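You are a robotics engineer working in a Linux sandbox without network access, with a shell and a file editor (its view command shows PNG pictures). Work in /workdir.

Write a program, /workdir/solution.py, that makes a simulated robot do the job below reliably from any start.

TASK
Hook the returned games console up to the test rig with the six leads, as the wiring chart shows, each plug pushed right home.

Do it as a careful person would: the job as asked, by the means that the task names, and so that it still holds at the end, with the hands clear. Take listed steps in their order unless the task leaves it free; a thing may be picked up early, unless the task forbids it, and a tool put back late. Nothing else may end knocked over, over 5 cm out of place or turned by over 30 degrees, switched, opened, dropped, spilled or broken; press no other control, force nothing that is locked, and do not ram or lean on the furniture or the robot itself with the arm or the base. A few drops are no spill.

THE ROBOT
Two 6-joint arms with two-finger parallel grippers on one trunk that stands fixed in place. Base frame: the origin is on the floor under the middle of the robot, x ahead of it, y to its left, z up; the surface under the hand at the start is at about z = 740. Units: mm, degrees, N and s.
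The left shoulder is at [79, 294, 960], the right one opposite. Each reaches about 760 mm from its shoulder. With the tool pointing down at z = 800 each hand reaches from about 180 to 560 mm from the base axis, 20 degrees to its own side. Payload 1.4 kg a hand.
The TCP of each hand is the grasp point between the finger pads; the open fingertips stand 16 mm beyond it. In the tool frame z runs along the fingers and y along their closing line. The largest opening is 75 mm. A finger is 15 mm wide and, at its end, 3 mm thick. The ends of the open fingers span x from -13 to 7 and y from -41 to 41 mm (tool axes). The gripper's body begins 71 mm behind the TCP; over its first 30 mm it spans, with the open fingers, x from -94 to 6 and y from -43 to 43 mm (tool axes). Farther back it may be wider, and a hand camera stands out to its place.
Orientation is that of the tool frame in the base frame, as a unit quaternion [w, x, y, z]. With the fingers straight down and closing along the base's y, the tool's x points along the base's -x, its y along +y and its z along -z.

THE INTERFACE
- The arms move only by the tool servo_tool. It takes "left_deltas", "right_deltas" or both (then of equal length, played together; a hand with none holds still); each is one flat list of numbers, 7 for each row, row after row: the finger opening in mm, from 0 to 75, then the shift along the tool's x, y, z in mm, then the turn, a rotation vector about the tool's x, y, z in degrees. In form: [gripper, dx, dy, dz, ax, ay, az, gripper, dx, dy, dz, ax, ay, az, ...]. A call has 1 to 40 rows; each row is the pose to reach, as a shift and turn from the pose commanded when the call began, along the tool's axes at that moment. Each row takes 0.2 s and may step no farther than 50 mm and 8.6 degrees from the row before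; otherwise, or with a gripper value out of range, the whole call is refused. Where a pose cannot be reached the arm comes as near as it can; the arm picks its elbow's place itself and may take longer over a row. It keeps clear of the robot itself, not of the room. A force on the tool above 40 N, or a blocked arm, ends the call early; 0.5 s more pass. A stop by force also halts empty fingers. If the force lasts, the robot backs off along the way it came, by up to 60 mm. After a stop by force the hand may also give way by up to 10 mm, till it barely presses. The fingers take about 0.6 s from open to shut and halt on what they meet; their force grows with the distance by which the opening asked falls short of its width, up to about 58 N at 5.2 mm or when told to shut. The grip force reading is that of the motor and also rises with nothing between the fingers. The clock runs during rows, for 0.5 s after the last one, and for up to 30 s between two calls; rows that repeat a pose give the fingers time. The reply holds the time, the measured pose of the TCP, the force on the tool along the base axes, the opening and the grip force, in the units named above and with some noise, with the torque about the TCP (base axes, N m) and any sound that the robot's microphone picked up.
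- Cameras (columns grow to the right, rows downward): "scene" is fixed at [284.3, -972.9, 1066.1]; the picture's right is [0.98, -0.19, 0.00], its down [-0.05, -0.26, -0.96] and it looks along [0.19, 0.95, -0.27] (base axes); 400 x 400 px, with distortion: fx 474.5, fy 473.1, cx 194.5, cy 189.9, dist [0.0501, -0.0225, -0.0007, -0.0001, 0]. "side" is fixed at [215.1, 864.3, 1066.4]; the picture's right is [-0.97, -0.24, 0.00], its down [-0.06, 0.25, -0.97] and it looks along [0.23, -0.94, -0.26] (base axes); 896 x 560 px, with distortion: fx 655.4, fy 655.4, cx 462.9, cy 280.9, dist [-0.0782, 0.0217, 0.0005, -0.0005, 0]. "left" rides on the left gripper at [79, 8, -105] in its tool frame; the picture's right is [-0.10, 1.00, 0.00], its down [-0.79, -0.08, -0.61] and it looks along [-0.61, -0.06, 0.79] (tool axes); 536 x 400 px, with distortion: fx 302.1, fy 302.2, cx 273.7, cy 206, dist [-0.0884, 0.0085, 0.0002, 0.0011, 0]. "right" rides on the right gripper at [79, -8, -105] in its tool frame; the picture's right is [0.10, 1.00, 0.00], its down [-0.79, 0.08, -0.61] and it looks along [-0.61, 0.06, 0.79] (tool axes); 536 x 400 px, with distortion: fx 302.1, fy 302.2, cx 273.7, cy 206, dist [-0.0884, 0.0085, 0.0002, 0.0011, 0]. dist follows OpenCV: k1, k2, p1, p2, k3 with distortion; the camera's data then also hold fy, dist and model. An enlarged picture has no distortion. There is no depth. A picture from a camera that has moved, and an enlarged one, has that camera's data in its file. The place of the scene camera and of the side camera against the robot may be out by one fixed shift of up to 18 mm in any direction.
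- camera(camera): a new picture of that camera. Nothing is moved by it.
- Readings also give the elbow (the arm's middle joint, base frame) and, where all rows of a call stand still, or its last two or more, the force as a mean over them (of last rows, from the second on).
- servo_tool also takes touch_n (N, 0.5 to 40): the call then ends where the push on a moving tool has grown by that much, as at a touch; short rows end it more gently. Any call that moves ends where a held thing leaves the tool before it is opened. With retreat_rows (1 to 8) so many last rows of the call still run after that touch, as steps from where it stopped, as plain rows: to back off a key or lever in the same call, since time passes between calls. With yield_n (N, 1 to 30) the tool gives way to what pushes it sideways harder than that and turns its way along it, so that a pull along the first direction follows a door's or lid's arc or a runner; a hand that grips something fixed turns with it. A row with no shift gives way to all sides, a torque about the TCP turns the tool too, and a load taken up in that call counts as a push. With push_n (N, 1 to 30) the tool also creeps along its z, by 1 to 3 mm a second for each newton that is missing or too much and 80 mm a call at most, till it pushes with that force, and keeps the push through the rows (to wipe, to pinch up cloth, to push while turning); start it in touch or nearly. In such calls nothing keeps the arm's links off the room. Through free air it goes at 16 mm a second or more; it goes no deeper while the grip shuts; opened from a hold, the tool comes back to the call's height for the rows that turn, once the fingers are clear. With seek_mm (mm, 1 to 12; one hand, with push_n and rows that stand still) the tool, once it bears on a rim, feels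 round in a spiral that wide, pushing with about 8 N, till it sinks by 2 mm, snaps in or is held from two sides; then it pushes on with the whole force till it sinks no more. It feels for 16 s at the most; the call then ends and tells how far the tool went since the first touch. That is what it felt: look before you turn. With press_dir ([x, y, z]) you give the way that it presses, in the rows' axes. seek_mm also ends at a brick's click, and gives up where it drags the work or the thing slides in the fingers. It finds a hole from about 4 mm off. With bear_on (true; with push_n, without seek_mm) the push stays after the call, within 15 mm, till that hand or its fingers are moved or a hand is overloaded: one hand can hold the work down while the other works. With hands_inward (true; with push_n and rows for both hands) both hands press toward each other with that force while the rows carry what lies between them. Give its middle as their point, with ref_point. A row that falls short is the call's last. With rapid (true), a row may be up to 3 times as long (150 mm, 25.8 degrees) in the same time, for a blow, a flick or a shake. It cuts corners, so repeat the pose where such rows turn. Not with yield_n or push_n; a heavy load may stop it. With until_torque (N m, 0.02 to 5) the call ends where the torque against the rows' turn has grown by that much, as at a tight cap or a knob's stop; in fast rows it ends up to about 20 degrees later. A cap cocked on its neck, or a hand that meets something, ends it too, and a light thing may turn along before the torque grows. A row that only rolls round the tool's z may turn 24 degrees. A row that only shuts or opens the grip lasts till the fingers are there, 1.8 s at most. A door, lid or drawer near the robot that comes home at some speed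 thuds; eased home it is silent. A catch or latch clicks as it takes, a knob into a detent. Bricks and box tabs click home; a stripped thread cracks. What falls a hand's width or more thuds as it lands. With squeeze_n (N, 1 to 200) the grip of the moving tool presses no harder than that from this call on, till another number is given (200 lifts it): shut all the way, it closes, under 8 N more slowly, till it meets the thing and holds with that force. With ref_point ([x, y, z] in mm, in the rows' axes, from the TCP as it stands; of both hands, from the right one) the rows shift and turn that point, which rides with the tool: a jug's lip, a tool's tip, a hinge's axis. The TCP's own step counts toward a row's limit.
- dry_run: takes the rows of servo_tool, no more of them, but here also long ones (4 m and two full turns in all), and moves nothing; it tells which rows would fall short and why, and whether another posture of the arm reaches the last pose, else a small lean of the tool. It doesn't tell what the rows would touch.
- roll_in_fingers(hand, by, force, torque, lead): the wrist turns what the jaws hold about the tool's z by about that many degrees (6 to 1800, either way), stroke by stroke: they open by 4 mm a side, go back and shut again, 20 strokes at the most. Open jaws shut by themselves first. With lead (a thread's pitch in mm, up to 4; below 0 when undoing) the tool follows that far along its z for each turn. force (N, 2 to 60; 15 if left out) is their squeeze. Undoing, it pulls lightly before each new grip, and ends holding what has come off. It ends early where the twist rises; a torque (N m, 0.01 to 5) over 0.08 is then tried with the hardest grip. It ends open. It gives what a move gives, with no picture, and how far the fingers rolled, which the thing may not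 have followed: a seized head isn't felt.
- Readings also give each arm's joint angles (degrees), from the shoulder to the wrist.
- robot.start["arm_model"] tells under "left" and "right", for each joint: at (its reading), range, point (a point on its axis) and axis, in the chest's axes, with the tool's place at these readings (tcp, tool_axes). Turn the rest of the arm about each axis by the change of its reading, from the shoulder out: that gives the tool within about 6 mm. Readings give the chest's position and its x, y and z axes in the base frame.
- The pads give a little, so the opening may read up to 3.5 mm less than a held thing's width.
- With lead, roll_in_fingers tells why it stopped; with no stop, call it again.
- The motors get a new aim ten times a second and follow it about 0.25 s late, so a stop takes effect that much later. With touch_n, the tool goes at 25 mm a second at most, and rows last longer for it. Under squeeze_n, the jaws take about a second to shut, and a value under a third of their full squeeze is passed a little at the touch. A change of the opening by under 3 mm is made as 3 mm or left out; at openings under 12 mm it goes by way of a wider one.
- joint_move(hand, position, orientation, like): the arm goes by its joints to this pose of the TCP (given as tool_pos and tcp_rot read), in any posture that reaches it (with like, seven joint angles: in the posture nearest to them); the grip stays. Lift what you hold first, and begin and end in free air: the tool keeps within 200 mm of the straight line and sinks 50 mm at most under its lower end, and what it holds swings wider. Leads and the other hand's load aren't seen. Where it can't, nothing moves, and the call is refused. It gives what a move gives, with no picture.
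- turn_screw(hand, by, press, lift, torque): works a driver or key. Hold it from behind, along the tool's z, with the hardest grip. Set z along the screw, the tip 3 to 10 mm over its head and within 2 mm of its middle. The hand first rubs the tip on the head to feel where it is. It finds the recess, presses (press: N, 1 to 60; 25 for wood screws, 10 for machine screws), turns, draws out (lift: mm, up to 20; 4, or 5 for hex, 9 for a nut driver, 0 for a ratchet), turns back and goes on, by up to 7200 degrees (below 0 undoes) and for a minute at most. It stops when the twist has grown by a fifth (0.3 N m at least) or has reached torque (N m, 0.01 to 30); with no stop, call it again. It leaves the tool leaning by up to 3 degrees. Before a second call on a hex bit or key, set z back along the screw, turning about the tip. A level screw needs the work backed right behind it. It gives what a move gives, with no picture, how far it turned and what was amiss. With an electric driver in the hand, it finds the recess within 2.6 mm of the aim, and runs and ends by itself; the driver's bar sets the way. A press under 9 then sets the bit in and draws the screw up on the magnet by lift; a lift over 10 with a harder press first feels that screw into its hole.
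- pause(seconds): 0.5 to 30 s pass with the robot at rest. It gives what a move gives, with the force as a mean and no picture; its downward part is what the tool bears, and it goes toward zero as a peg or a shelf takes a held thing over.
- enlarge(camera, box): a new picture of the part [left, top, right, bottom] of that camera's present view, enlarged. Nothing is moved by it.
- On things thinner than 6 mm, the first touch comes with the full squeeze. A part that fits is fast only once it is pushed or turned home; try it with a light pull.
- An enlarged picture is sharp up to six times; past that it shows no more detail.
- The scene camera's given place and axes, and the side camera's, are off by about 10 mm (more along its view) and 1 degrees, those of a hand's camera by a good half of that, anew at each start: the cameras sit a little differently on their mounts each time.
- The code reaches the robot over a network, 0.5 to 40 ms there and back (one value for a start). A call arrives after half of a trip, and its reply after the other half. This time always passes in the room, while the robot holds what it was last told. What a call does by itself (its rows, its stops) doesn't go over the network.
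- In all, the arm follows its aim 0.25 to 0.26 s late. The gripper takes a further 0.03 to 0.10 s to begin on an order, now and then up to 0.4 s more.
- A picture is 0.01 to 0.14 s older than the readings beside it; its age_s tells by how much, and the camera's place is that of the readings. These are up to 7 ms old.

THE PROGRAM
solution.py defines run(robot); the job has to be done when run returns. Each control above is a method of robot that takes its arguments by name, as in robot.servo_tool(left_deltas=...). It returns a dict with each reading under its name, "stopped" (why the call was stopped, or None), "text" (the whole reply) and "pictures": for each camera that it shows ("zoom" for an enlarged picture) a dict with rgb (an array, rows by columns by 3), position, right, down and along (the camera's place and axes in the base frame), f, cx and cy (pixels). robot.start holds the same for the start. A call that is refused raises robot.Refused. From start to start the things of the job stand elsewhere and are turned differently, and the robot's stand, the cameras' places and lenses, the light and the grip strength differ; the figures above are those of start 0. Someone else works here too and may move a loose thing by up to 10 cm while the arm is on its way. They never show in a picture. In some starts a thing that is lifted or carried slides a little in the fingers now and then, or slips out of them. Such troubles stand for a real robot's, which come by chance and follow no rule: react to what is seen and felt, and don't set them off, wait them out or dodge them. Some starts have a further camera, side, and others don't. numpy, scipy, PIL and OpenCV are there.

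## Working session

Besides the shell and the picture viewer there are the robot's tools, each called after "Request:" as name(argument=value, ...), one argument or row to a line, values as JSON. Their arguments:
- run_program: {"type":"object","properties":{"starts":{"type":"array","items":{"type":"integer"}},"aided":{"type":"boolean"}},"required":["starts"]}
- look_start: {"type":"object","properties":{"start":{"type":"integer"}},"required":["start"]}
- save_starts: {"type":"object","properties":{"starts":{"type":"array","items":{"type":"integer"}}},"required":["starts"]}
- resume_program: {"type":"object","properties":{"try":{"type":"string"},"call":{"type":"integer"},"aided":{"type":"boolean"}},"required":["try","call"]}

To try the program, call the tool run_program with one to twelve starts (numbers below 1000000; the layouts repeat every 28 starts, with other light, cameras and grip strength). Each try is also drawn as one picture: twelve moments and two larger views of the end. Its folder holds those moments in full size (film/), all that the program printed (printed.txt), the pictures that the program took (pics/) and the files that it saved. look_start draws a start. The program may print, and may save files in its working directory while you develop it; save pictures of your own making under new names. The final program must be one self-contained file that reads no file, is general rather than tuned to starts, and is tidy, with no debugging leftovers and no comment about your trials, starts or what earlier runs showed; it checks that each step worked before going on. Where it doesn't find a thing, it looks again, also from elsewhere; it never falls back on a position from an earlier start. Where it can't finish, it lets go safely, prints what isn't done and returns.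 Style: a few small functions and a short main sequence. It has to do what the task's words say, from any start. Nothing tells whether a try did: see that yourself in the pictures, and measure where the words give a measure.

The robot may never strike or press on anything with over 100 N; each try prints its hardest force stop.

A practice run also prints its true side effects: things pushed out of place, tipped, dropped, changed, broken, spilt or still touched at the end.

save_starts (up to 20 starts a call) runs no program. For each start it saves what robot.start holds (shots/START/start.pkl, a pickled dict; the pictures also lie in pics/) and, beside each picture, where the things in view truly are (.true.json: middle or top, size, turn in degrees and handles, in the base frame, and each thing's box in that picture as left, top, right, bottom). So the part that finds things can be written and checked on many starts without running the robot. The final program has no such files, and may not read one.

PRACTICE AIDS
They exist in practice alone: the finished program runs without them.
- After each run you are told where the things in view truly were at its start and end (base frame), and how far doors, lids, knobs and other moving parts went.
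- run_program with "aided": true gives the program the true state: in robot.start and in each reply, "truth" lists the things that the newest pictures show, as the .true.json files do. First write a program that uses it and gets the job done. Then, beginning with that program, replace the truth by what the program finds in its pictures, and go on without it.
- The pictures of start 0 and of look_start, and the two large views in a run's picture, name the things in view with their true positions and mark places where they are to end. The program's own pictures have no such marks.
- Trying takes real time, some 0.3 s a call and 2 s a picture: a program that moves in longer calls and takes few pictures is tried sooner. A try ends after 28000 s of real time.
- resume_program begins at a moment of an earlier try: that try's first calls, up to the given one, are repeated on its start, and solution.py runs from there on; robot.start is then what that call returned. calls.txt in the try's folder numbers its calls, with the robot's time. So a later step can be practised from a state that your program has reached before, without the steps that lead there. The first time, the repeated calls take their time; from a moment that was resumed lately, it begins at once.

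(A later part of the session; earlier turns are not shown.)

```bash
cd /workdir && cat src/d_plug* src/d_spot* src/e_hand*
```

```text
# ---------------------------------------------------------------- plugs

ROUNDING = 1.5  # of a body's edges
RIM = 0.2  # the shaded rim by which a body looks smaller than it is


def corners(low, high):
    return np.array(list(itertools.product(*zip(low, high))), float)


def body_corners(lead, margin=0.0, tip=0.0, boot=0.0):
    length, width, height = lead.body
    high = np.array([tip, width / 2, height / 2]) + margin
    return corners(np.array([-length - boot, -width / 2, -height / 2]) - margin, high)


def silhouette(view, plug, solid, rounding):
    """Points round a box with rounded edges as the view sees it, with their outward normals, in the plug's frame."""
    ring = solid[cv2.convexHull(np.float32(view.pixel(apply(plug, solid))), returnPoints=False).ravel()]
    sides, sight = np.roll(ring, -1, 0) - ring, apply(np.linalg.inv(plug), view.eye) - ring
    outward = unit(np.cross(sides, sight))
    outward *= np.sign((outward * (ring - solid.mean(0))).sum(1))[:, None]
    points, normals = [], []
    for start, side, normal, before, ray in zip(ring, sides, outward, np.roll(outward, 1, 0), sight):
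        shares = np.linspace(0, 1, int(np.clip(np.linalg.norm(np.cross(side, unit(ray))), 2, 14)))
        points += [start] + [start + share * side for share in shares]
        normals += [unit(normal + before)] + [normal] * len(shares)
    return np.array(points) + rounding * np.array(normals), np.array(normals)


def outline(view, lead, plug):
    """The part of the body's silhouette that the cable's boot doesn't hide."""
    points, normals = silhouette(view, plug, body_corners(lead, -ROUNDING), ROUNDING - RIM)
    boot = apply(plug, np.outer(np.arange(1, 16), [-1, 0, 0]) + [-lead.body[0], 0, 0])
    apart = np.linalg.norm(view.pixel(apply(plug, points))[:, None] - view.pixel(boot), axis=2).min(1)
    free = apart > 4 * view.scale(boot[0])
    return points[free], normals[free]


def tip_outline(view, lead, plug):
    """The part of the tip's silhouette that the body doesn't hide."""
    half = np.array([lead.hole[0], lead.hole[-1]]) / 2 - 1.3
    points, normals = silhouette(view, plug, corners((0, *-half), (lead.tip - 0.5, *half)), 0.5)
    body = cv2.convexHull(np.float32(view.pixel(apply(plug, body_corners(lead, 0.5)))))
    free = [cv2.pointPolygonTest(body, pixel.tolist(), False) < 0 for pixel in view.pixel(apply(plug, points))]
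    return points[free], normals[free]


def likeness(rgb, lead, bench):
    """From 0 to 1, how much these colours are like the lead's; bench is the colour of the lit bench."""
    r, g, b = np.moveaxis(np.log((rgb + 6) / (bench + 6)), -1, 0)
    tint = np.maximum(np.maximum(r, g), b) - np.minimum(np.minimum(r, g), b)
    grey = np.clip(2 - tint / 0.2, 0, 1)
    return np.clip({"red": (r - g - 0.5 * abs(g - b)) / 0.5, "green": (g - np.maximum(r, b)) / 0.25,
                    "blue": (np.minimum(b - r, 2 * (b - g))) / 0.5, "yellow": (np.minimum(r, g) - b - 0.1) / 0.6,
                    "black": grey * (-g - 0.45) / 0.45, "white": grey * (g - 0.03) / 0.25}[lead.name], 0, 1)


def edge_strengths(view, lead, bench, pixels, normals, steps):
    """How much like the plug's border the picture is at each of the steps along each normal."""
    spots = pixels[:, None] + steps[:, None] * normals[:, None]
    (inner, seen), (outer, seen_too) = (view.sample(spots + 1.2 * k * normals[:, None]) for k in (-1, 1))
    change = np.linalg.norm((inner - outer) / (inner + outer + 30), axis=-1)
    drop = likeness(inner, lead, bench) - likeness(outer, lead, bench)
    return change, np.tanh(change / 0.08) * (0.6 + drop) * (seen & seen_too)


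def fit_plug(view, lead, prior, spread, tries, bench):
    """The pose of a plug in a view and the share of its outline that is seen there.

    Of the tries, each a step from the prior, those whose outlines lie best on the picture's edges are refined.
    """
    def projected(plug, points, normals):
        pixels = view.pixel(apply(plug, points))
        return pixels, unit(view.pixel(apply(plug, points + 0.1 * normals)) - pixels)

    def support(plug, shape, slack):
        if len(shape[0]) == 0:
            return 0.0, 0.0
        steps = np.linspace(-slack, slack, 5) * scale
        change, strength = edge_strengths(view, lead, bench, *projected(plug, *shape), steps)
        return np.tanh(change / 0.08).max(1).mean(), strength.max(1).mean()

    def score(plug, body, tip, slack):
        strain = np.square(offset(prior, plug) / spread).sum()
        return support(plug, body, slack)[1] + 0.015 * len(tip[0]) ** 0.8 * support(plug, tip, 0.7)[0] - 0.012 * strain

    def refined(plug):
        for reach in (1.6, 1.0, 0.6, 0.5):
            points, normals = outline(view, lead, plug)
            pixels, normals = projected(plug, points, normals)
            steps = np.arange(-1, 1, 0.5 / max(reach * scale, 2.5)) * max(reach * scale, 2.5)
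            change, strength = edge_strengths(view, lead, bench, pixels, normals, steps)
            best = (strength * np.sqrt(change) * (1 - 0.4 * (steps / steps[0]) ** 2)).argmax(1)
            at = np.arange(len(best)), best
            weight = np.maximum(change - 0.6 * change[at][:, None], 0) * (abs(steps - steps[best][:, None]) < 2)
            pixels = pixels + normals * (weight @ steps / (weight.sum(1) + 1e-9))[:, None]
            good = strength[at] > 0.15
            plug, misses = solve_pose(view, plug, prior, np.divide(spread, 3), points[good], pixels[good],
                                      normals[good], max(0.15 * scale, 0.4))
        seen = max(view.sample(pixels[None])[1].sum(), 0.4 * len(pixels))
        share = np.minimum(strength[at][good] / 0.6, 1)[misses < 2].sum() / seen
        return score(plug, outline(view, lead, plug), tip_outline(view, lead, plug), 0.25), plug, share

    scale = view.scale(prior[:3, 3])
    shapes = outline(view, lead, prior), tip_outline(view, lead, prior)
    scores = np.array([score(moved(prior, step), *shapes, 0.7) for step in tries])
    fits = []
    while len(fits) < 5 and scores.max() > -9:
        step = tries[scores.argmax()]
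        fits.append(refined(moved(prior, step)))
        scores[np.linalg.norm((tries - step) * (1, 1, 1, 0, 0.4, 0.3), axis=1) < 3.2] = -9
    return max(fits, key=lambda fit: fit[0])[1:]


def spot_plugs(view, lead):
    """The places on the bench that look like a plug of this lead with its cable behind it, as (score, pose)."""
    def along(us, vs):
        """The likeness on these lines of each try, as an array of tries by us by vs."""
        spots = np.complex64(tries[:, None, None] + ways[:, None, None] * np.add.outer(us, 1j * np.array(vs)) / step)
        flat = spots.reshape(len(tries), -1)
        return cv2.remap(like, flat.real.copy(), flat.imag.copy(), cv2.INTER_LINEAR).reshape(spots.shape)

    step, (length, width, height) = 1.5, lead.body
    xs, ys = grid(np.arange(150, 600, step), view.eye[1] + np.arange(-260, 260, step))
    points = np.stack([xs, ys, np.full_like(xs, BENCH + height / 2)], -1)
    colours, seen = view.sample(view.pixel(points))
    colours[~seen] = np.median(colours[seen], 0)
    like = np.float32(likeness(colours, lead, np.float32(cv2.medianBlur(np.uint8(colours), 41))) * seen)
    blobs = cv2.GaussianBlur(like, (0, 0), 4 / step) - cv2.GaussianBlur(like, (0, 0), 14 / step)
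    found = []
    for row, col in np.argwhere((blobs > 0.15) & (blobs == cv2.dilate(blobs, np.ones((19, 19))))):
        shifts = np.add.outer(np.arange(-10, 11, 2) + length / 2, [-2j, 0, 2j]).ravel()
        ways = np.repeat(np.exp(1j * np.radians(np.arange(0, 360, 5))), len(shifts))
        tries = col + 1j * row + ways * np.resize(shifts, len(ways)) / step
        lengthwise = np.linspace(2 - length, -2, 10)
        body = along(lengthwise, [2 - width / 2, 0, width / 2 - 2]).mean(1).min(1)
        sides = along(lengthwise, [-width / 2 - 8, width / 2 + 8]).mean(1).max(1)
        ahead = along(np.arange(lead.tip + 7, lead.tip + 20, 3), [-3, 0, 3]).max(2).mean(1)
        rear = along(-length - np.arange(8, 32, 3), [-9, -3, -1.5, 0, 1.5, 3, 9])
        shoulders = rear[..., [0, -1]].max(2).mean(1)
        cable = rear[..., 1:-1].max(2).mean(1) - shoulders
        scores = (body - np.max([sides, ahead, shoulders], 0)) * (0.5 + 0.5 * np.clip(2 * cable, 0, 1)) + 0.1 * cable
        k = scores.argmax()
        plug = pose(points[0, 0] + step * np.array([tries[k].real, tries[k].imag, 0]), (0, 0, np.angle(ways[k], True)))
        if scores[k] > 0.25 and view.sample(view.pixel(apply(plug, body_corners(lead, 1, 6, 10)))[None])[1].all():
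            found.append((scores[k], plug))
    return sorted(found, key=lambda spot: -spot[0])


def cable_behind(view, lead, plug):
    """By how much it looks more like the lead's cable behind a plug's body than in front of it."""
    def cable(xs, ys):
        colours, seen = view.sample(view.pixel(apply(plug, np.stack([xs, ys, 0 * xs - 1], -1))))
        return (likeness(colours, lead, np.median(colours, (0, 1))) * seen)[abs(ys[:, 0]) < 6].max(0).mean()

    xs, ys = grid(range(15, 28, 2), range(-15, 16))
    return cable(-lead.body[0] - xs, ys) - cable(xs, ys)

# ---------------------------------------------------------------- arms

JOINTS = [0, 1, 3, 4, 5, 6]
FRICTION = np.array([0.26, 0.95, 0.55, 0.35, 0.4, 0.33])  # how far each joint trails its aim
RUN_UP = np.array([1.3, 3, 2.6, 1.8, 1.6, 1.5])  # how far each joint has to turn till it trails steadily
MOST_SAG = np.array([2, 2.5, 2.5, 6, 6, 4])  # how far each joint's aim may be set off against a load
STIFFNESS = np.array([80, 80, 80, 10, 10, 10])  # N m to the radian
FINGER = ((16, -7, 2.6), (0, -17, 5.2), (-16, -29, 9.2), (-52, -57, 23), (-71, -94, 25))  # z, front x, thickness
FINGER_BACK = 6.5
FINGERTIP = 16.5  # how far below the TCP the leaning fingers end
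TILT = 25  # the fingers' forward lean on a plug, which keeps them off the boxes


def tool_at(point, yaw=0.0, tilt=0.0):
    return pose(point, (0, 0, yaw)) @ pose(turn=(0, 180 - tilt, 0))


def finger_pieces(opening, margin):
    """The corners of convex pieces that make up the fingers, in the tool's frame."""
    for side, ends in itertools.product((-1, 1), zip(FINGER, FINGER[1:])):
        yield np.array([(x, side * (opening / 2 + y), z + margin) for z, front, thick in ends
                        for x in (front - margin, FINGER_BACK + margin) for y in (-margin, thick + margin)])


class Hand:
    """One arm with its gripper and camera.  Its poses are those that the motors read."""

    def __init__(self, robot, side):
        self.robot, self.side, self.sign = robot, side, 1 if side == "left" else -1
        self.model = {key: np.array(value, float) for key, value in robot.start["arm_model"][side].items()}
        self.chest = np.round(robot.start["chest position"])
        self.snapped, self.grip, self.lag, self.drive, self.sags = False, 75, np.zeros(6), np.zeros(6), [np.zeros(6)]
        self.read(robot.start)
        self.aim, self.aim_known = self.tool, False
        self.lens = View(robot.start["pictures"][side])
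        self.told_mount = self.mount = None
        self.bench, self.faces, self.turns = None, {}, {}

    def call(self, control, **arguments):
        try:
            reply = getattr(self.robot, control)(**arguments)
        except self.robot.Refused as refusal:
            raise Setback(str(refusal)) from refusal
        self.snapped |= "snap" in str(reply.get("heard"))
        if reply.get('heard'): say('  HEARD', control, reply['heard'])  # DEV
        return reply

    def read(self, reply):
        w, x, y, z = reply[self.side + "_tcp_rot"]
        self.tool = pose(reply[self.side + "_tool_pos"], np.degrees(Rotation.from_quat([x, y, z, w]).as_rotvec()))
        self.force = np.array(reply[self.side + "_wrist_force"])  # DEV
        self.opening = reply[self.side + "_width"]
        self.posture = list(reply[self.side + "_joint angles"])
        self.joints = np.array(self.posture)[JOINTS]
        self.stopped = reply.get("stopped") or "out of reach" in reply.get("text", "")
        self.reply = reply  # DEV

    def forward(self, joints):
        """The tool's pose at these joint angles, and how it shifts and turns for a degree of each."""
        T, axes, pivots = pose(self.chest), [], []
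        for k, angle in zip(JOINTS, joints):
            axis, pivot = unit(self.model["axis"][k]), self.model["point"][k]
            axes.append(T[:3, :3] @ axis)
            pivots.append(apply(T, pivot))
            T = T @ pose(pivot, axis * (angle - self.model["at"][k])) @ pose(-pivot)
        T = T @ pose(self.model["tcp"], np.degrees(Rotation.from_matrix(self.model["tool_axes"].T).as_rotvec()))
        return T, np.c_[np.radians(np.cross(axes, T[:3, 3] - pivots)), axes].T

    def inverse(self, tool):
        joints = self.joints.copy()
        for _ in range(30):
            T, J = self.forward(joints)
            step = np.linalg.lstsq(J, (offset(T, tool).reshape(2, 3) @ T[:3, :3].T).ravel(), rcond=None)[0]
            joints += step * min(1, 20 / (abs(step).max() + 1e-9))
            if abs(step).max() < 1e-3:
                break
        return (joints + 180) % 360 - 180

    def jump(self, tool):
        """Go by the joints, in free air."""
        x, y, z, w = Rotation.from_matrix(tool[:3, :3]).as_quat().tolist()
        self.read(self.call("joint_move", hand=self.side, position=tool[:3, 3].tolist(), orientation=[w, x, y, z],
                            like=self.posture))
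        self.aim, self.aim_known = tool, not self.stopped

    def send(self, *aims, speed=150, grip=None, wait=0, may_stop=False):
        """Lead the arm's aim through these poses."""
        self.grip = self.grip if grip is None else grip
        path = [self.aim]
        for aim in aims:
            start, step = path[-1], offset(path[-1], aim)
            rows = int(max(np.linalg.norm(step[:3]) / (0.2 * speed), np.linalg.norm(step[3:]) / max(8, speed / 30))) + 1
            path += [moved(start, step * (k + 1) / rows) for k in range(rows)]
        path = path[1:] + path[-1:] * wait
        for first in range(0, len(path), 40):
            part = path[first:first + 40]
            rows = [float(value) for aim in part for value in (self.grip, *offset(self.aim, aim))]
            self.read(self.call("servo_tool", **{self.side + "_deltas": rows}, rapid=speed > 250))
            self.aim = part[-1]
            if self.stopped:
                say('  STOP', self.reply['stopped'], [l for l in self.reply['text'].split('\n') if 'out of reach' in l])  # DEV
                self.aim, self.aim_known = self.tool, False
                check(may_stop, "the arm was stopped")
                return

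    def rise(self):
        """Go up into free air, and there make sure of the aim."""
        if self.aim[2, 3] < 830:
            self.send(pose((0, 0, 850 - self.aim[2, 3])) @ self.aim, may_stop=True)
        if not self.aim_known:
            with suppress(Setback):
                self.jump(pose((0, 0, np.clip(870 - self.tool[2, 3], -10, 15))) @ self.tool)

    def travel(self, tool, may_stop=False):
        """Rise and go to a pose with open fingers, turning the way round that the wrist can."""
        self.rise()
        self.lag = np.median(self.sags, 0) + self.drive
        midway = self.forward((self.joints + self.inverse(tool)) / 2)[0]
        midway[:3, 3] = (self.aim + tool)[:3, 3] / 2
        self.send(midway, tool, speed=240, grip=75, may_stop=may_stop)

    def strain(self, tool):
        """By how many degrees a joint would leave its handy range at this pose; below 0 where there's some to spare."""
        joints, (low, high) = self.inverse(tool), self.model["range"][JOINTS].T
        if abs(offset(self.forward(joints)[0], tool)).max() > 1:
            return 99
        return max(24 - joints[2], joints[2] - high[2] + 15, *(low + 3 - joints), *(joints - high + 3))

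    def can_reach(self, tool):
        return self.strain(tool) < 0

    def line_up(self, tool, run, within, tries):
        """Come to rest at a pose after a run, so that each joint's friction is taken up for going on that way."""
        goal = self.inverse(tool)
        run_up = goal - self.inverse(pose(np.negative(run)) @ tool)
        drive, run_up = np.sign(run_up) * FRICTION, np.sign(run_up) * np.maximum(abs(run_up), RUN_UP)
        self.lag, self.drive = self.lag - self.drive + drive, drive
        for _ in range(tries):
            self.send(*(self.forward(goal + self.lag - share * run_up)[0] for share in (1, 1, *np.linspace(1, 0, 9))))
            error, miss = goal - self.inverse(self.tool), self.tool[:3, 3] - tool[:3, 3]
            self.lag += np.clip(error, -2, 2) * np.clip(abs(error) / 0.3, 0.5, 1)
            self.lag = drive + np.clip(self.lag - drive, -MOST_SAG, MOST_SAG)
            say('   line', miss, self.lag - self.drive)  # DEV
            if np.linalg.norm(np.cross(miss, unit(run))) < within and np.linalg.norm(miss) < 3 * within:
                self.sags.append(self.lag - drive)
                break
        check(np.linalg.norm(miss) < 16, "the hand is held back")

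    def aim_for(self, tool, push=(0, 0, 0), point=(0, 0, 0)):
        """The aim that brings the lined-up tool to a pose, and makes a point of it push there with a force."""
        joints = self.inverse(tool)
        wrench = np.r_[push, np.cross(tool[:3, :3] @ point, push) * np.radians(1)]
        torque = np.degrees(self.forward(joints)[1].T @ wrench) / 1000
        return self.forward(joints + self.lag + np.degrees(torque / STIFFNESS))[0]

    def relax(self):
        """Stop pushing on what the tool holds or touches."""
        self.send(self.forward(self.inverse(self.tool) + self.lag - self.drive)[0], speed=240, may_stop=True)

    def view(self, picture):
        """A picture of this hand's camera, with the fingers masked."""
        view = View(picture)
        if self.mount is None:
            self.told_mount = self.mount = np.linalg.solve(self.tool, view.camera)
        view.tool = view.camera @ np.linalg.inv(self.told_mount)
        view.camera = view.tool @ self.mount
        for piece in (*finger_pieces(self.opening, 0.3), corners((-94, -62, -85), (9, 62, -58))):
            view.hide(apply(view.tool, piece))
        return view

    def look(self, at=None, span=0):
        """The camera's whole view, or an enlarged one that reaches span mm to each side of a point."""
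        if at is None:
            return self.view(self.call("camera", camera=self.side)["pictures"][self.side])
        self.lens.camera, size = self.tool @ self.mount, np.array(self.lens.rgb.shape[1::-1])
        half = size / 2 * np.clip(2 * span * self.lens.scale(at) / size[0], 1 / 6, 0.98)
        middle = np.clip(self.lens.pixel(at), half, size - half)
        box = np.round(np.r_[middle - half, middle + half]).astype(int).tolist()
        return self.view(self.call("enlarge", camera=self.side, box=box)["pictures"]["zoom"])

    def find_fingertips(self, views):
        """Learn where the camera sits against the open fingers, from views in which only they stay the same."""
        slopes, angles = grid(np.arange(-0.42, 0.42, 0.001), np.radians(np.arange(24, 40, 0.05)))
        rays = np.stack([-np.sin(angles), slopes, np.cos(angles)], -1)
        image = np.max([v.sample(v.pixel(v.eye + 99 * rays @ v.tool[:3, :3].T))[0].mean(2) for v in views], 0)
        dark = image < (np.median(image) + np.percentile(image, 2)) / 2
        tips = []
        for columns in (slopes[0] < 0, slopes[0] >= 0):
            _, parts = cv2.connectedComponents(np.uint8(dark & columns))
            finger = parts == np.bincount(parts[-1][parts[-1] > 0]).argmax()
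            row = np.argmax(finger.sum(1) > 6) + 20
            tips.append((angles[row, 0], slopes[row][finger[row]].mean()))
        (angle, slope), (skew, spread) = np.mean(tips, 0), np.subtract(tips[1], tips[0])
        sight = np.array([-np.sin(angle), slope, np.cos(angle)])
        self.mount = pose(turn=-np.degrees(skew / spread) * sight) @ self.mount
        self.mount[:3, 3] = (FINGER_BACK, 0, 11.3) - sight * (self.opening + 2.9) / spread
        say('camera roll', -np.degrees(skew / spread), self.mount[:3, 3] - self.told_mount[:3, 3])  # DEV
        self.bench = np.median(views[1].rgb[:150].reshape(-1, 3), 0)
```

```bash
cd /workdir && cat src/f_find* src/g_pick*
```

```text
# ---------------------------------------------------------------- finding things

def park(hand):
    hand.travel(tool_at((330, hand.sign * 480, 900)), may_stop=True)


def look_from(hand, point, tilt):
    """A view with the open hand at a point, leaning forward by the tilt or as much more as the arm needs."""
    for tool in (tool_at(point, 0, tilt + more) for more in range(0, 30, 4)):
        if hand.can_reach(tool):
            hand.travel(tool, may_stop=True)
            break
    return hand.look()


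def squared(view, seen):
    """Where the hand would have to go to reach the origin of a frame that is seen turned, though it stands square."""
    return view.tool[:3, 3] + (seen[:3, 3] - view.tool[:3, 3]) @ seen[:3, :3]


def note_face(hand, view, socket, seen):
    """Keep the place of the middle of a socket's face, and the turn with which this hand sees it."""
    hand.faces[socket.face] = squared(view, seen) - (0, socket.y, 0)
    hand.turns[socket.face] = pose(-seen[:3, 3]) @ seen


def search_socket(view, socket, guess):
    """The best fit of a socket near the guess or beside it, and the number of marks that agree with it."""
    best = guess, 0
    for y, x in ((0, 0), *itertools.product((-35, 35, -70, 70, -105, 105, -140, 140), (0,)), (0, -45), (0, 45)):
        fit = fit_socket(view, socket, guess @ pose((x, y, 0)), (20, 40, 12, 4, 4, 5), 24)
        best = max(best, fit, key=lambda fit: fit[1])
        if best[1] >= 20:
            break
    return best


def find_face(hand, name, guess):
    """Find the rig's or the console's face round about a guess at its middle.  Tells whether it was found."""
    socket = sorted((socket for socket in SOCKETS if socket.face == name), key=lambda s: -hand.sign * s.y)[1]
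    guess = guess + (0, socket.y, 0)
    for x, y in ((-115, -40), (-125, -130), (-125, 60), (-160, -80), (-95, 10)):
        view = look_from(hand, (guess[0] + x, guess[1] + hand.sign * y, 847), 20)
        seen, count = search_socket(view, socket, pose(guess))
        say(name, 'face', offset(np.eye(4), seen), count)  # DEV
        if count >= 15:
            note_face(hand, view, socket, seen)
            return True
    return False


def room_before_boxes(hand, points):
    """How far each of these points lies in front of the boxes."""
    console, rig = hand.faces["console"], hand.faces["rig"]
    limit = np.where(abs(points[..., 1] - rig[1]) < 475, rig[0], 999)
    return np.where(abs(points[..., 1] - console[1]) < 160, console[0], limit) - points[..., 0]


def survey(hand, shift=0):
    """Views of the bench on this hand's side, set right by the turn with which the hand sees the boxes."""
    ys = [hand.sign * max(hand.sign * hand.faces["rig"][1] + y + 2 * shift, y / 2 - 25) for y in (440, 255, 70)]
    views = [look_from(hand, (310 + shift, y, 915), -10) for y in ys[::-1]]
    views += [look_from(hand, (425 + shift, y, 905), 11) for y in ys]
    for view in views:
        view.camera = pose(view.tool[:3, 3]) @ hand.turns["rig"].T @ pose(-view.tool[:3, 3]) @ view.camera
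    return views


def may_be_loose(hand, lead, plug, ports):
    """Whether a plug that is seen there would be neither on a box nor in one of the ports."""
    middle = apply(plug, (-lead.body[0] / 2, 0, 0))
    plugged = abs(heading(plug)) < 35 and any(np.linalg.norm((middle - port)[:2]) < 55 for port in ports)
    return room_before_boxes(hand, middle) > -12 and not plugged


def loose_plugs(hand, views, lead, ports=()):
    """The likely places of the lead's loose plugs, the likeliest first."""
    found = []
    for score, plug in sorted((spot for view in views for spot in spot_plugs(view, lead)), key=lambda s: -s[0]):
        same = [spot for spot in found if np.linalg.norm(spot[1][:3, 3] - plug[:3, 3]) < 50]
        if same:
            same[0][0] += 0.3 * score * (same[0][1][:3, 0] @ plug[:3, 0] > 0.8)
        elif may_be_loose(hand, lead, plug, ports):
            found.append([score * (1 if room_before_boxes(hand, plug[:3, 3]) > 14 else 0.5), plug])
    found.sort(key=lambda spot: (abs(spot[1][1, 3] - hand.faces["rig"][1]) > 550, -spot[0]))
    say(lead.name, [(round(float(s), 2), *np.r_[p[:2, 3], heading(p)].astype(int).tolist()) for s, p in found[:4]])  # DEV
    return [plug for _, plug in found]


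def both_ends(lead, plugs):
    """The ends of a lead that lies stretched out: the likeliest of these plugs, and the one that goes with it."""
    if not plugs:
        return []
    length = lead.cable + 2 * lead.body[0] + 20
    opposite = plugs[0] @ pose((-length, 0, 0), (0, 0, 180))
    others = [plug for plug in plugs if plug[:3, 0] @ opposite[:3, 0] > 0.5
              and -70 < np.linalg.norm(plug[:3, 3] - plugs[0][:3, 3]) - length < 35]
    return [plugs[0], (others + [opposite])[0]]


# ---------------------------------------------------------------- picking up

def steps(xs=(0,), ys=(0,), zs=(0,), pitches=(0,), yaws=(0,)):
    return np.array(list(itertools.product(xs, ys, zs, (0,), pitches, yaws)), float)


def level(plug):
    return pose(plug[:3, 3], (0, 0, heading(plug)))


def grip_spot(lead, plug):
    return apply(plug, (6 - lead.body[0], 0, 0))


def clearance(taken, point):
    """How far a point lies from the nearest of these points on the bench."""
    return np.linalg.norm(np.reshape(taken, (-1, 2)) - point[:2], axis=1).min(initial=99)


def hold_on(lead, back=-4, opening=0, lean=0, yaw=0, tilt=TILT):
    """The tool's pose in a plug's frame, with the fingertips as low as its underside, so far back from its rear."""
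    rise = FINGERTIP + opening / 4 * abs(np.sin(np.radians(lean)))
    under = pose((-lead.body[0] - back, 0, -lead.body[2] / 2), (0, 0, yaw))
    return under @ pose(turn=(lean, 0, 0)) @ tool_at((0, 0, rise), 0, tilt)


def plan_hold(hand, lead, plug, back, opening, *angles):
    """The most upright hold on a lying plug within the arm's reach, and the room that it leaves to the boxes."""
    fingers = np.vstack([np.linspace(piece[:4], piece[4:], 8).reshape(-1, 3) for piece in finger_pieces(opening, 0)])
    options = []
    for lean, yaw, tilt in itertools.product(*angles):
        hold = hold_on(lead, back, opening, lean, yaw, tilt)
        points = apply(level(plug) @ hold, fingers)
        room = room_before_boxes(hand, points[points[:, 2] < plug[2, 3] + 55]).min()
        options.append((abs(lean) + min(1.3 * abs(yaw), 33) + tilt + 3 * max(0, 4 - room), hold, room))
        PX.info[id(hold)] = lean, yaw, tilt  # DEV
    for _, hold, room in sorted(options, key=lambda option: option[0]):
        if all(hand.can_reach(pose((0, 0, z)) @ level(plug) @ hold) for z in (0, 90)):
            say('  hold', back, PX.info[id(hold)], room)  # DEV
            return hold, room
    return None, -np.inf


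def plan_grip(hand, lead, plug, tilt=TILT):
    leans, yaws = (0, -6, 6, -12, 12), (0, -12, 12, -22, 22)
    return plan_hold(hand, lead, plug, -4, lead.body[1] + 16, leans, yaws, (tilt, TILT + 10))


def plan_pinch(hand, lead, plug, back=12):
    return plan_hold(hand, lead, plug, back, 18, (0, -9, 9, -18, 18), (0, -15, 15, 180), (TILT, TILT + 10))


def tool_over(hand, lead, plug, height):
    """The tool's pose at that height over a grip on a plug or a pinch of its cable, kept off the boxes."""
    hold = plan_grip(hand, lead, plug)[0]
    hold = plan_pinch(hand, lead, plug)[0] if hold is None else hold
    check(hold is not None, "the plug is out of reach")
    return pose((min(0, room_before_boxes(hand, plug[:3, 3]) - 45), 0, height)) @ level(plug) @ hold


def see_lying(hand, lead, plug, span, reach, turn):
    """A closer look at a plug that lies within reach and turn of this pose.

    Gives its pose, the share of its outline that is seen, and how clearly its cable is seen to leave at the rear.
    """
    view = hand.look(apply(plug, (-lead.body[0] / 2, 0, 0)), span)
    tries = steps(range(-reach - 2, reach + 3, 2), range(-reach, reach + 1, 2), yaws=(-4, 0, 4) if turn > 3 else (0,))
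    seen, share = fit_plug(view, lead, plug, (reach + 2, reach, 5, turn, turn, 1.7 * turn), tries, hand.bench)
    say('  plug', seen[:3, 3], heading(seen), offset(plug, seen), share)  # DEV
    check(share > 0.45, "no plug is seen there")
    return seen, share, cable_behind(view, lead, seen)


def hover(hand, lead, plug):
    """Go over a plug that lies about there and find it again from close by."""
    for _ in range(2):
        hand.travel(tool_over(hand, lead, plug, 90) @ pose((15, 0, 0)))
        near = [spot for _, spot in spot_plugs(hand.look(), lead) if np.linalg.norm(spot[:3, 3] - plug[:3, 3]) < 45]
        plug, share, cable = see_lying(hand, lead, (near + [plug])[0], 60, 10, 3.5)
        say('  tail', cable, len(near))  # DEV
        check(share + abs(cable) > 1.25, "what lies there isn't the plug")
        if cable > 0:
            hand.grip = lead.body[1] + 30
            hand.line_up(tool_over(hand, lead, plug, 60), (6, 0, -35), 1.5, 1)
            return see_lying(hand, lead, plug, 50, 8, 2)[0]
        plug = level(plug) @ pose((-lead.body[0], 0, 0), (0, 0, 180))
    raise Setback("it's unclear which way the plug points")


def close_on(hand, lead, plug, hold, room, opening, leeway):
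    """Lower the fingers to the bench at a hold on the plug and shut them.  Gives the plug's pose in the tool's frame."""
    hand.grip, down = opening, np.array([0 if room > 12 else 0.43, 0, -1])
    hand.line_up(pose(-18 * down) @ level(plug) @ hold, 35 * down, 1.5, 3)
    plug = see_lying(hand, lead, plug, 36, 6, 1.5)[0]
    for depth in (-7, 5, 9, 13):
        hand.send(hand.aim_for(pose(depth * down) @ level(plug) @ hold), speed=30)
        _, aside, high = offset(pose(min(depth, 0) * down) @ level(plug), hand.tool)[:3] - hold[:3, 3]
        say('  down', depth, np.r_[_, aside, high], 'room', room)  # DEV
        check(abs(aside) < leeway and high < leeway, "something is in the fingers' way", Crowded)
        if depth > 0 and high + depth > 2.5:
            break
    held = np.linalg.solve(hand.tool, plug)
    hand.send(hand.aim, grip=0, wait=3)
    say('  width', hand.opening - lead.body[1])  # DEV
    return held


def grips(hand, lead):
    return -3 < hand.opening - lead.body[1] < 1


def pick_up(hand, lead, plug, tilt):
    """Take the plug that lies there by its sides.  Gives its pose in the tool's frame."""
    hold, room = plan_grip(hand, lead, plug, tilt)
    check(room > -2, "there is no room for the fingers", Crowded)
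    held = close_on(hand, lead, plug, hold, room, lead.body[1] + 16, 6.5)
    check(grips(hand, lead), "the plug isn't squarely between the fingers", Crowded)
    hand.send(pose((0, 0, 75)) @ hand.aim, speed=100)
    middle, way = apply(held, (-lead.body[0] / 2, 0, 0)) * (1, 0, 1), unit(held[:3, 0] * (1, 0, 1))
    return pose(middle + way * lead.body[0] / 2, (0, np.degrees(np.arctan2(-way[2], way[0])), 0))


def see_held(hand, lead, held, spread, tries):
    """The held plug's pose in the tool's frame, near the supposed one."""
    check(grips(hand, lead), "the plug has slipped")
    view = hand.look(apply(hand.tool @ held, (-10, 0, 0)), 30)
    plug, share = fit_plug(view, lead, view.tool @ held, spread, tries, hand.bench)
    say('  held', offset(view.tool @ held, plug), share, 'w', hand.opening - lead.body[1])  # DEV
    return np.linalg.solve(view.tool, plug) if share > 0.4 else held


def let_go(hand):
    """Open the fingers a little and draw them up and away."""
    if hand.grip == 0:
        hand.send(hand.aim, grip=hand.opening + 10, wait=2, may_stop=True)
    if hand.aim[2, 3] < 820:
        up = (0, 0, 1) - hand.aim[2, 1] * hand.aim[:3, 1]
        hand.send(pose(30 * up - (6, 0, 0)) @ hand.aim, pose((850 - hand.aim[2, 3]) * up - (20, 0, 0)) @ hand.aim,
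                  speed=100, may_stop=True)


def put_back(hand, place):
    """Lay the held plug where the tool took it up."""
    off_boxes = pose((-max(0, 80 - room_before_boxes(hand, hand.tool[:3, 3])), 0, 0)) @ hand.aim
    over = pose((min(0, off_boxes[0, 3] - place[0, 3]), 0, 75)) @ place
    hand.send(off_boxes, pose((0, 0, over[2, 3] - off_boxes[2, 3])) @ off_boxes, over, pose((0, 0, -70)) @ over, speed=120)
```

```bash
cd /workdir && cat src/h_dock* src/z_main*; cat mk.sh
```

```text
# ---------------------------------------------------------------- plugging in

FAR, NEAR, STEADY = (24, (12, 12, 8, 1.5, 1.5, 3)), (8, (4, 4, 4, 0.7, 0.7, 0.7)), (4, (1.5, 1.5, 1.5, 0.3, 0.3, 0.3))
ASKEW = 24, (20, 20, 15, 4, 4, 5)
WELL_IN = 4  # how deep a tip has to be in its hole for the plug to stay there by itself
PRESSED = {"console": (16, (8, 3, 2, 0.4, 0.6, 2)), "rig": (12, (4, 3, 2, 0.4, 0.6, 0.6))}


class Dock:
    """A socket and the hand that serves it.  Places are those of the held plug's tip in the socket's frame.

    The motors read the tool's turn wrongly by some degrees.  The face's seen turn tells by how much, so turns are
    reckoned from it, while shifts go along the base's axes, to which the boxes stand square.
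    """

    def __init__(self, hand, socket):
        self.hand, self.socket, self.lead = hand, socket, socket.lead
        self.held, self.rest, self.home, self.tilt, self.roll = None, None, False, TILT, 0

    @property
    def origin(self):
        return self.hand.faces[self.socket.face] + (0, self.socket.y, 0)

    @property
    def turn(self):
        return self.hand.turns[self.socket.face]

    def plan(self):
        """Lean the hand as much as the arm needs to reach the socket: sideways for a round tip, else forward."""
        for k in range(3):
            self.tilt, self.roll = (TILT, -13 * k * self.hand.sign) if len(self.lead.hole) == 1 else (TILT + 5 * k, 0)
            self.held = np.linalg.inv(hold_on(self.lead, tilt=self.tilt))
            if self.hand.can_reach(self.tool_for((self.lead.tip + 25, 0, 0))):
                break
        say('  plan', self.socket.label, self.tilt, self.roll)  # DEV

    def tip(self):
        return self.held @ pose((self.lead.tip, 0, 0))

    def tool_for(self, place, angles=(0, 0, 0)):
        square = pose(place, np.add(angles, (self.roll, 0, 0))) @ np.linalg.inv(self.tip())
        tool = self.turn @ square
        tool[:3, 3] = self.origin + square[:3, 3]
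        return tool

    def where(self):
        square = self.turn.T @ self.hand.tool
        square[:3, 3] = self.hand.tool[:3, 3] - self.origin
        return (square @ self.tip())[:3, 3]

    def frame(self, view):
        """Where the socket appears in a view."""
        return pose(view.tool[:3, 3]) @ self.turn @ pose(self.origin - view.tool[:3, 3])

    def see(self, reach, spread, least=4, view=None):
        """Look at the face again.  Tells whether enough of its marks were seen."""
        if view is None:
            view = self.hand.look()
            view.hide(apply(view.tool @ self.held, body_corners(self.lead, 0.5)))
        seen, count = fit_socket(view, self.socket, self.frame(view), spread, reach)
        say('  face', offset(self.frame(view), seen), count)  # DEV
        if count >= least:
            note_face(self.hand, view, self.socket, seen)
        return count >= least

    def line_up(self, place, within, tries):
        self.hand.line_up(self.tool_for(place), (18, 0, 0), within, tries)

    def aim(self, place, force=0.0, angles=(0, 0, 0)):
        return self.hand.aim_for(self.tool_for(place, angles), (force, 0, 0), self.tip()[:3, 3])

    def see_held(self):
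        """Find how the plug has turned between the pads."""
        self.held = see_held(self.hand, self.lead, self.held, (0.8, 0.2, 2.8, 4, 4.5, 0.3),
                             steps(zs=range(-6, 7), pitches=(-4, 0, 4)))


def inspect(dock):
    """Look at the socket with the open hand.  Gives the depth to which a plug's tip is in it, or None if it's empty."""
    hand, lead, face = dock.hand, dock.lead, dock.socket.face
    for x, y in ((-65, 0), (-85, -30), (-85, 30)):
        view = look_from(hand, dock.origin + (x, y, 68), TILT)
        if dock.see(24, (15, 15, 12, 2, 2, 3), 12, view) or dock.see(12, (5, 5, 5, 1, 1, 1.5), 4, view):
            view = hand.look(dock.origin - (12, 0, 0), 55)
            dock.see(*STEADY, view=view)
            hole = match_mark(view, dock.frame(view), dock.socket, marks(dock.socket)[0], 4, 0.3)
            if hole and hole[2] > 0.92:
                say('  INSPECT', dock.socket.label, dock.home, 'empty', hole[2])  # DEV
                return None
            home = dock.frame(view) @ pose(turn=(dock.roll, 0, 0))
            plug, share = fit_plug(view, lead, home, (8, 1.2, 1, 2 + abs(dock.roll), 0.8, 2),
                                   steps(range(2 - lead.tip, 2), range(-2, 3), range(-2, 3)), hand.bench)
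            say('  INSPECT', dock.socket.label, dock.home, offset(home, plug), share, 'hole', hole and round(float(hole[2]), 2))  # DEV
            if share > 0.63:
                return lead.tip + offset(home, plug)[0]
        elif y == 0 and not dock.home:
            find_face(hand, face, hand.faces[face])
    say('  INSPECT', dock.socket.label, dock.home, 'UNKNOWN')  # DEV
    return lead.tip if dock.home else None


def approach(dock):
    """Bring the lifted plug before its socket, turning it only when well off the boxes."""
    hand, ahead = dock.hand, dock.tool_for((-60, 0, 50))
    hand.send(pose((min(0, ahead[0, 3] - hand.aim[0, 3]), 0, 0)) @ hand.aim, ahead)
    dock.line_up((-35, 0, 28), 3, 4)
    dock.held = see_held(hand, dock.lead, dock.held, (5, 0.2, 1.5, 8, 2, 0.3),
                         steps(range(-9, 10), pitches=(-6, -3, 0, 3, 6)))
    check(dock.see(*FAR, least=6) or dock.see(*ASKEW, least=6), "the socket isn't to be seen")
    dock.line_up((-16, 0, 16), 2, 2)
    dock.see(*NEAR)


def come_to(dock, place, within):
    """Line the tip up at a place as the camera sees it."""
    for _ in range(4):
        dock.line_up(place, within, 4)
        dock.see(*STEADY)
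        say('  at', dock.where(), truth_near(dock))  # DEV
        if np.linalg.norm((dock.where() - place)[1:]) < 1.3 * within:
            break


def feel_face(dock):
    """Touch the face over the socket, to learn how far the tip stands out."""
    come_to(dock, (-10, 0, 6), 1)
    dock.hand.send(dock.aim((2, 0, 6)), dock.aim((3.5, 0, 6), 3), speed=15, wait=1)
    dock.see(*NEAR)
    say('  TOUCH', dock.lead.name, dock.where(), truth_near(dock))  # DEV
    dock.held = dock.held @ pose((-dock.where()[0], 0, 0))
    dock.see_held()


def is_in(dock, depth=1.6):
    return dock.where()[0] > depth and np.linalg.norm(dock.where()[1:]) < 3


def enter(dock, y, z):
    """Set the tip to the hole with this offset and press lightly."""
    dock.hand.send(dock.aim((-12, *dock.where()[1:])), speed=120)
    come_to(dock, (-6, y, z), 0.5)
    stroke = [dock.aim((x, y, z)) for x in np.linspace(-6, 0.5, 5)]
    dock.hand.send(*stroke[1:], *(dock.aim((0.5 + force / 5, y, z), force) for force in range(1, 11)), wait=1,
                   may_stop=True)
    dock.see(*PRESSED[dock.socket.face])
    dock.see_held()
    say('  PECK', (y, z), dock.where(), truth_near(dock))  # DEV


def shove(dock, force, rock):
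    """Push for a second while rocking the plug about its tip."""
    place = dock.where() + (3, 0, 0)
    aims = [dock.aim(place, max(5, share * force), swing * rock)
            for share, swing in ((0.55, 1), (1, 1), (1, 0.3), (1, -0.6), (1, -1), (0.55, -0.5), (0, 0))]
    dock.hand.send(*aims, speed=740, may_stop=True)


def push_home(dock):
    """Push ever harder till the plug snaps in, or has come out of the hole."""
    hand = dock.hand
    for force in (15, 21, 27, 33, 39):
        for rock in (2 + force / 25) * np.eye(3):
            shove(dock, force, rock)
            if hand.stopped:
                dock.see(*PRESSED[dock.socket.face])
            say('  shove', force, rock.argmax(), dock.where(), hand.snapped, truth_near(dock))  # DEV
            if hand.snapped or not is_in(dock):
                break
        dock.see(*PRESSED[dock.socket.face])
        say('  PUSH', force, dock.where(), hand.snapped, truth_near(dock))  # DEV
        if hand.snapped or not is_in(dock):
            break
        dock.see_held()


def plug_in(dock):
    """Bring the held plug to its socket and push it till it snaps home or stands well in."""
    hand, pushes = dock.hand, 0
    approach(dock)
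    feel_face(dock)
    for y, z in ((0, 0), (0, 0), (0, -1.2), (0, 1.2), (1.2, 0), (-1.2, 0)):
        enter(dock, y, z)
        if is_in(dock) and not hand.snapped:
            push_home(dock)
            pushes += 1
        if hand.snapped or pushes == 2 or is_in(dock, WELL_IN):
            break


def push_again(dock, depth):
    """Grip a plug that stands part way in its socket afresh, and push it home."""
    hand, lead = dock.hand, dock.lead
    dock.plan()
    hand.grip = lead.body[1] + 16
    dock.line_up((depth - 10, 0, 35), 2, 2)
    dock.see(*NEAR)
    come_to(dock, (depth, 0, 0), 0.8)
    hand.send(hand.aim, grip=0, wait=3)
    check(grips(hand, lead), "the plug isn't squarely between the fingers")
    push_home(dock)


def serve(dock, work, *arguments):
    """Work on a plug and note whether it snapped home.  One that won't stay in its socket is laid back on the bench."""
    hand = dock.hand
    hand.snapped = False
    with suppress(Setback):
        work(dock, *arguments)
    hand.relax()
    dock.home = hand.snapped
    say('  DONE', dock.home, dock.where())  # DEV
    if not dock.home and not is_in(dock, WELL_IN) and hand.grip == 0 and hand.opening > 3:
        put_back(hand, dock.rest)


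def truth_near(dock):  # DEV
    found = plugs_true(dock.hand.robot.last, dock.lead.name)  # DEV
    return [np.r_[c, (y + 180) % 360 - 180, t or 0] for c, y, t in found if np.linalg.norm(c - dock.hand.tool[:3, 3]) < 60]  # DEV


# ---------------------------------------------------------------- the job

Job = namedtuple("Job", "hand lead docks taken")  # taken: points on the bench that the other leads take up


def ports(job):
    return [dock.origin for dock in job.docks if dock.home]


def first_end_first(job, ends):
    """A lead's ends in their order: the console's first, unless that leaves much slack or the other out of reach."""
    inner, outer = sorted(ends, key=lambda plug: plug[1, 3] * job.hand.sign)
    spans = [np.linalg.norm(dock.origin - (70, 0, 0) - other[:3, 3]) for dock, other in zip(job.docks, (outer, inner))]
    dragged = outer @ pose((min(0, job.lead.cable - spans[0]), 0, 0))
    handy = job.hand.strain(dragged @ hold_on(job.lead)) < 8
    say('  ends', spans, job.hand.strain(dragged @ hold_on(job.lead)), job.hand.strain(outer @ hold_on(job.lead)))  # DEV
    return [inner, outer] if handy and spans[0] + 120 > spans[1] else [outer, inner]


def find_plug(job, attempt):
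    """Go over one of the lead's loose plugs and give its pose."""
    plugs = loose_plugs(job.hand, survey(job.hand, (0, 20, -20)[attempt % 3]), job.lead, ports(job))
    if plugs and not ports(job):
        ends = first_end_first(job, both_ends(job.lead, plugs))
        plugs = ends + [plug for plug in plugs if not any(plug is end for end in ends)]
    for plug in plugs[:4]:
        with suppress(Setback):
            say('  try', job.lead.name, plug[:2, 3], heading(plug))  # DEV
            return hover(job.hand, job.lead, plug)
    raise Setback("no loose plug is to be seen")


def freer_place(job, plug):
    """A pose near a plug's where it would lie handier for the arm and clearer of the boxes and the other cables."""
    def worth(shift):
        place = pose(shift) @ plug
        room = room_before_boxes(hand, apply(place, body_corners(lead, tip=lead.tip))).min()
        tug = sum(np.linalg.norm(spot + shift - port) - max(np.linalg.norm(spot - port), 0.9 * lead.cable)
                  for port in ports(job))
        return (min(clearance(job.taken, spot + shift), 32) + 2 * min(room, 28) - 3 * max(0, tug)
                - 2 * max(-5, hand.strain(place @ hold_on(lead)))
                - 0.15 * np.linalg.norm(shift) - 0.25 * max(0, -shift @ plug[:3, 0]))

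    hand, lead, spot = job.hand, job.lead, grip_spot(job.lead, plug)
    shifts = [far * pose(turn=(0, 0, way))[:3, 0] for far in (25, 40, 55, 75) for way in range(0, 360, 30)]
    return pose(max(shifts, key=worth)) @ plug


def pull_clear(job, plug, back=12):
    """Draw a plug to a freer place by its cable, pinched so far behind it."""
    hand, lead, plug = job.hand, job.lead, level(hover(job.hand, job.lead, plug))
    (hold, room), place = plan_pinch(hand, lead, plug, back), freer_place(job, plug)
    check(hold is not None, "the plug is out of reach")
    say('  PULL', lead.name, grip_spot(lead, plug)[:2], grip_spot(lead, place)[:2], clearance(job.taken, grip_spot(lead, plug)), clearance(job.taken, grip_spot(lead, place)), hand.strain(plug @ hold_on(lead)), hand.strain(place @ hold_on(lead)))  # DEV
    close_on(hand, lead, plug, hold, room, 18, 20)
    goal = place @ np.linalg.solve(plug, hand.aim)
    hand.send(pose((0, 0, 16)) @ hand.aim, pose((0, 0, 16)) @ goal, pose((0, 0, 4)) @ goal, speed=60)


def fill(job, attempt):
    """Take a loose plug to an empty socket; where that fails, leave it ready for another try."""
    hand, plug = job.hand, find_plug(job, attempt)
    dock = [dock for dock in job.docks if not dock.home][-1 if plug[1, 0] * hand.sign > 0 else 0]
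    say('==', job.lead.name, dock.socket.label, plug[:2, 3], heading(plug))  # DEV
    dock.plan()
    try:
        dock.held = pick_up(hand, job.lead, plug, dock.tilt)
    except Crowded:
        say('CROWDED', sys.exc_info()[1])  # DEV
        let_go(hand)
        return pull_clear(job, plug, (12, 22, 32)[attempt % 3])
    dock.rest = pose((0, 0, -75)) @ hand.aim
    serve(dock, plug_in)


def tend(job, attempt):
    """Look at a lead's two sockets and do the next thing that they need.  Tells whether both plugs were home."""
    for dock in job.docks:
        depth = inspect(dock)
        dock.home = dock.home and depth is not None
        if depth is not None and not dock.home and dock.rest is not None:
            say('== again', dock.socket.label, depth)  # DEV
            serve(dock, push_again, depth)
            return False
    if all(dock.home for dock in job.docks):
        return True
    fill(job, attempt)
    return False


def connect(job, attempts):
    """Work on a lead till both of its plugs are seen home.  Tells whether they already were."""
    for attempt in attempts:
        with suppress(Setback):
            if tend(job, attempt):
                break
        let_go(job.hand)
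    park(job.hand)
    return attempt == attempts[0]


def look_round(hands):
    """Learn how the cameras sit and find the boxes with each hand.  Gives the plugs that were seen of each lead."""
    guess, ends = np.array([535, -60, BENCH + SOCKET_HEIGHT]), {}
    for hand in hands.values():
        park(hand)
    for hand in hands.values():
        hand.find_fingertips([look_from(hand, (380, hand.sign * y, 880), -5) for y in (330, 200, 70)])
        check(find_face(hand, "rig", guess), "the rig isn't to be seen")
        guess = hand.faces["rig"]
        check(find_face(hand, "console", guess - (10, 0, 0)), "the console isn't to be seen")
        views = survey(hand)
        ends |= {lead: both_ends(lead, loose_plugs(hand, views, lead)) for lead in LEADS if lead.hand == hand.side}
        park(hand)
    return ends


def bow(one, other):
    """Points that a lead takes up when it's plugged into these two docks: its cable's bow, and room by its plugs."""
    half, turn = (one.origin - other.origin)[1] / 2, np.linspace(0, np.pi, 50)
    deep = np.sqrt(max(0, 2 * ((one.lead.cable + 6) / np.pi) ** 2 - half ** 2))
    cable = (one.origin + other.origin)[:2] / 2 + np.c_[-40 - deep * np.sin(turn), half * np.cos(turn)]
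    return [*cable, *(dock.origin[:2] + (x, y) for dock in (one, other) for x in (-55, -35, -15) for y in (-14, 0, 14))]


def lane(ends):
    """Points along a lead that lies stretched out between these ends."""
    return np.linspace(ends[0][:2, 3], ends[1][:2, 3], 50) if ends else np.zeros((50, 2))


def hindrance(first, later, ends):
    """How much it hampers the work to plug in the first pair of docks before the later one."""
    def crowding(lead, taken, room):
        return sum(max(0, room - clearance(taken, grip_spot(lead, plug))) ** 2 for plug in ends[lead])

    lead, taken, cable = later[0].lead, bow(*first), lane(ends[later[0].lead])
    detours = [sum(np.linalg.norm(dock.origin[:2] - (40, 0) - point) for dock in later) - lead.cable
               for point in taken if clearance(cable, point) < 7]
    inward = 0 < later[0].socket.y / first[0].socket.y < 1
    return (crowding(lead, taken, 40) + 8 * crowding(first[0].lead, cable, first[0].lead.body[1] / 2 + 16)
            + 0.1 * (max([40] + detours) - 40) ** 2 + 120 * inward)


def plan_jobs(docks, ends):
    """The leads in the order that keeps each clearest of the other cables, and else from the middle outward."""
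    pairs = {lead: [dock for dock in docks if dock.lead is lead] for lead in LEADS}
    costs = {(a, b): hindrance(pairs[a], pairs[b], ends) for a, b in itertools.permutations(LEADS, 2)}
    order = min(itertools.permutations(LEADS), key=lambda leads: sum(map(costs.get, itertools.combinations(leads, 2))))
    say('order', [lead.name for lead in order], [(a.name, b.name, int(costs[a, b])) for a, b in itertools.combinations(order, 2) if costs[a, b] > 150])  # DEV
    return [Job(pairs[lead][0].hand, lead, pairs[lead], [point for first in order[:k] for point in bow(*pairs[first])])
            for k, lead in enumerate(order)]


def make_room(job, ends):
    """Draw this lead's plugs aside where an earlier lead's cable would come to lie over them."""
    covered = [plug for plug in ends[job.lead] if clearance(job.taken, grip_spot(job.lead, plug)) < 18]
    job.taken.extend(point for lead in LEADS if lead is not job.lead for point in lane(ends[lead]))
    for plug in covered:
        with suppress(Setback):
            say('== room', job.lead.name, plug[:2, 3])  # DEV
            pull_clear(job, plug)
        let_go(job.hand)
        park(job.hand)


def run(robot):
    hands = {side: Hand(robot, side) for side in ("left", "right")}
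    docks = [Dock(hands[socket.lead.hand], socket) for socket in SOCKETS]
    with suppress(Setback):
        ends = look_round(hands)
        jobs = plan_jobs(docks, ends)
        for job in jobs:
            make_room(job, ends)
        for first in range(0, 24, 6):
            untouched = [connect(job, range(first, first + 6)) for job in jobs]
            say('seated', sum(dock.home for dock in docks))  # DEV
            if all(untouched):
                break
    for dock in docks:
        if not dock.home:
            print(f"Not done: the {dock.lead.name} plug isn't home in {dock.socket.label}.")
cat src/[a-y]_*.py > core.py
if [ "$1" = final ]; then cat core.py src/z_main.py | grep -v '# DEV$' > solution.py; exit; fi
cat core.py ${1:-src/z_main.py} harness.py > solution.py
if [ -n "$2" ]; then echo "REPLAY=('/workdir/runs/$2',$3)" >> solution.py; fi
python3 -m py_compile solution.py
```

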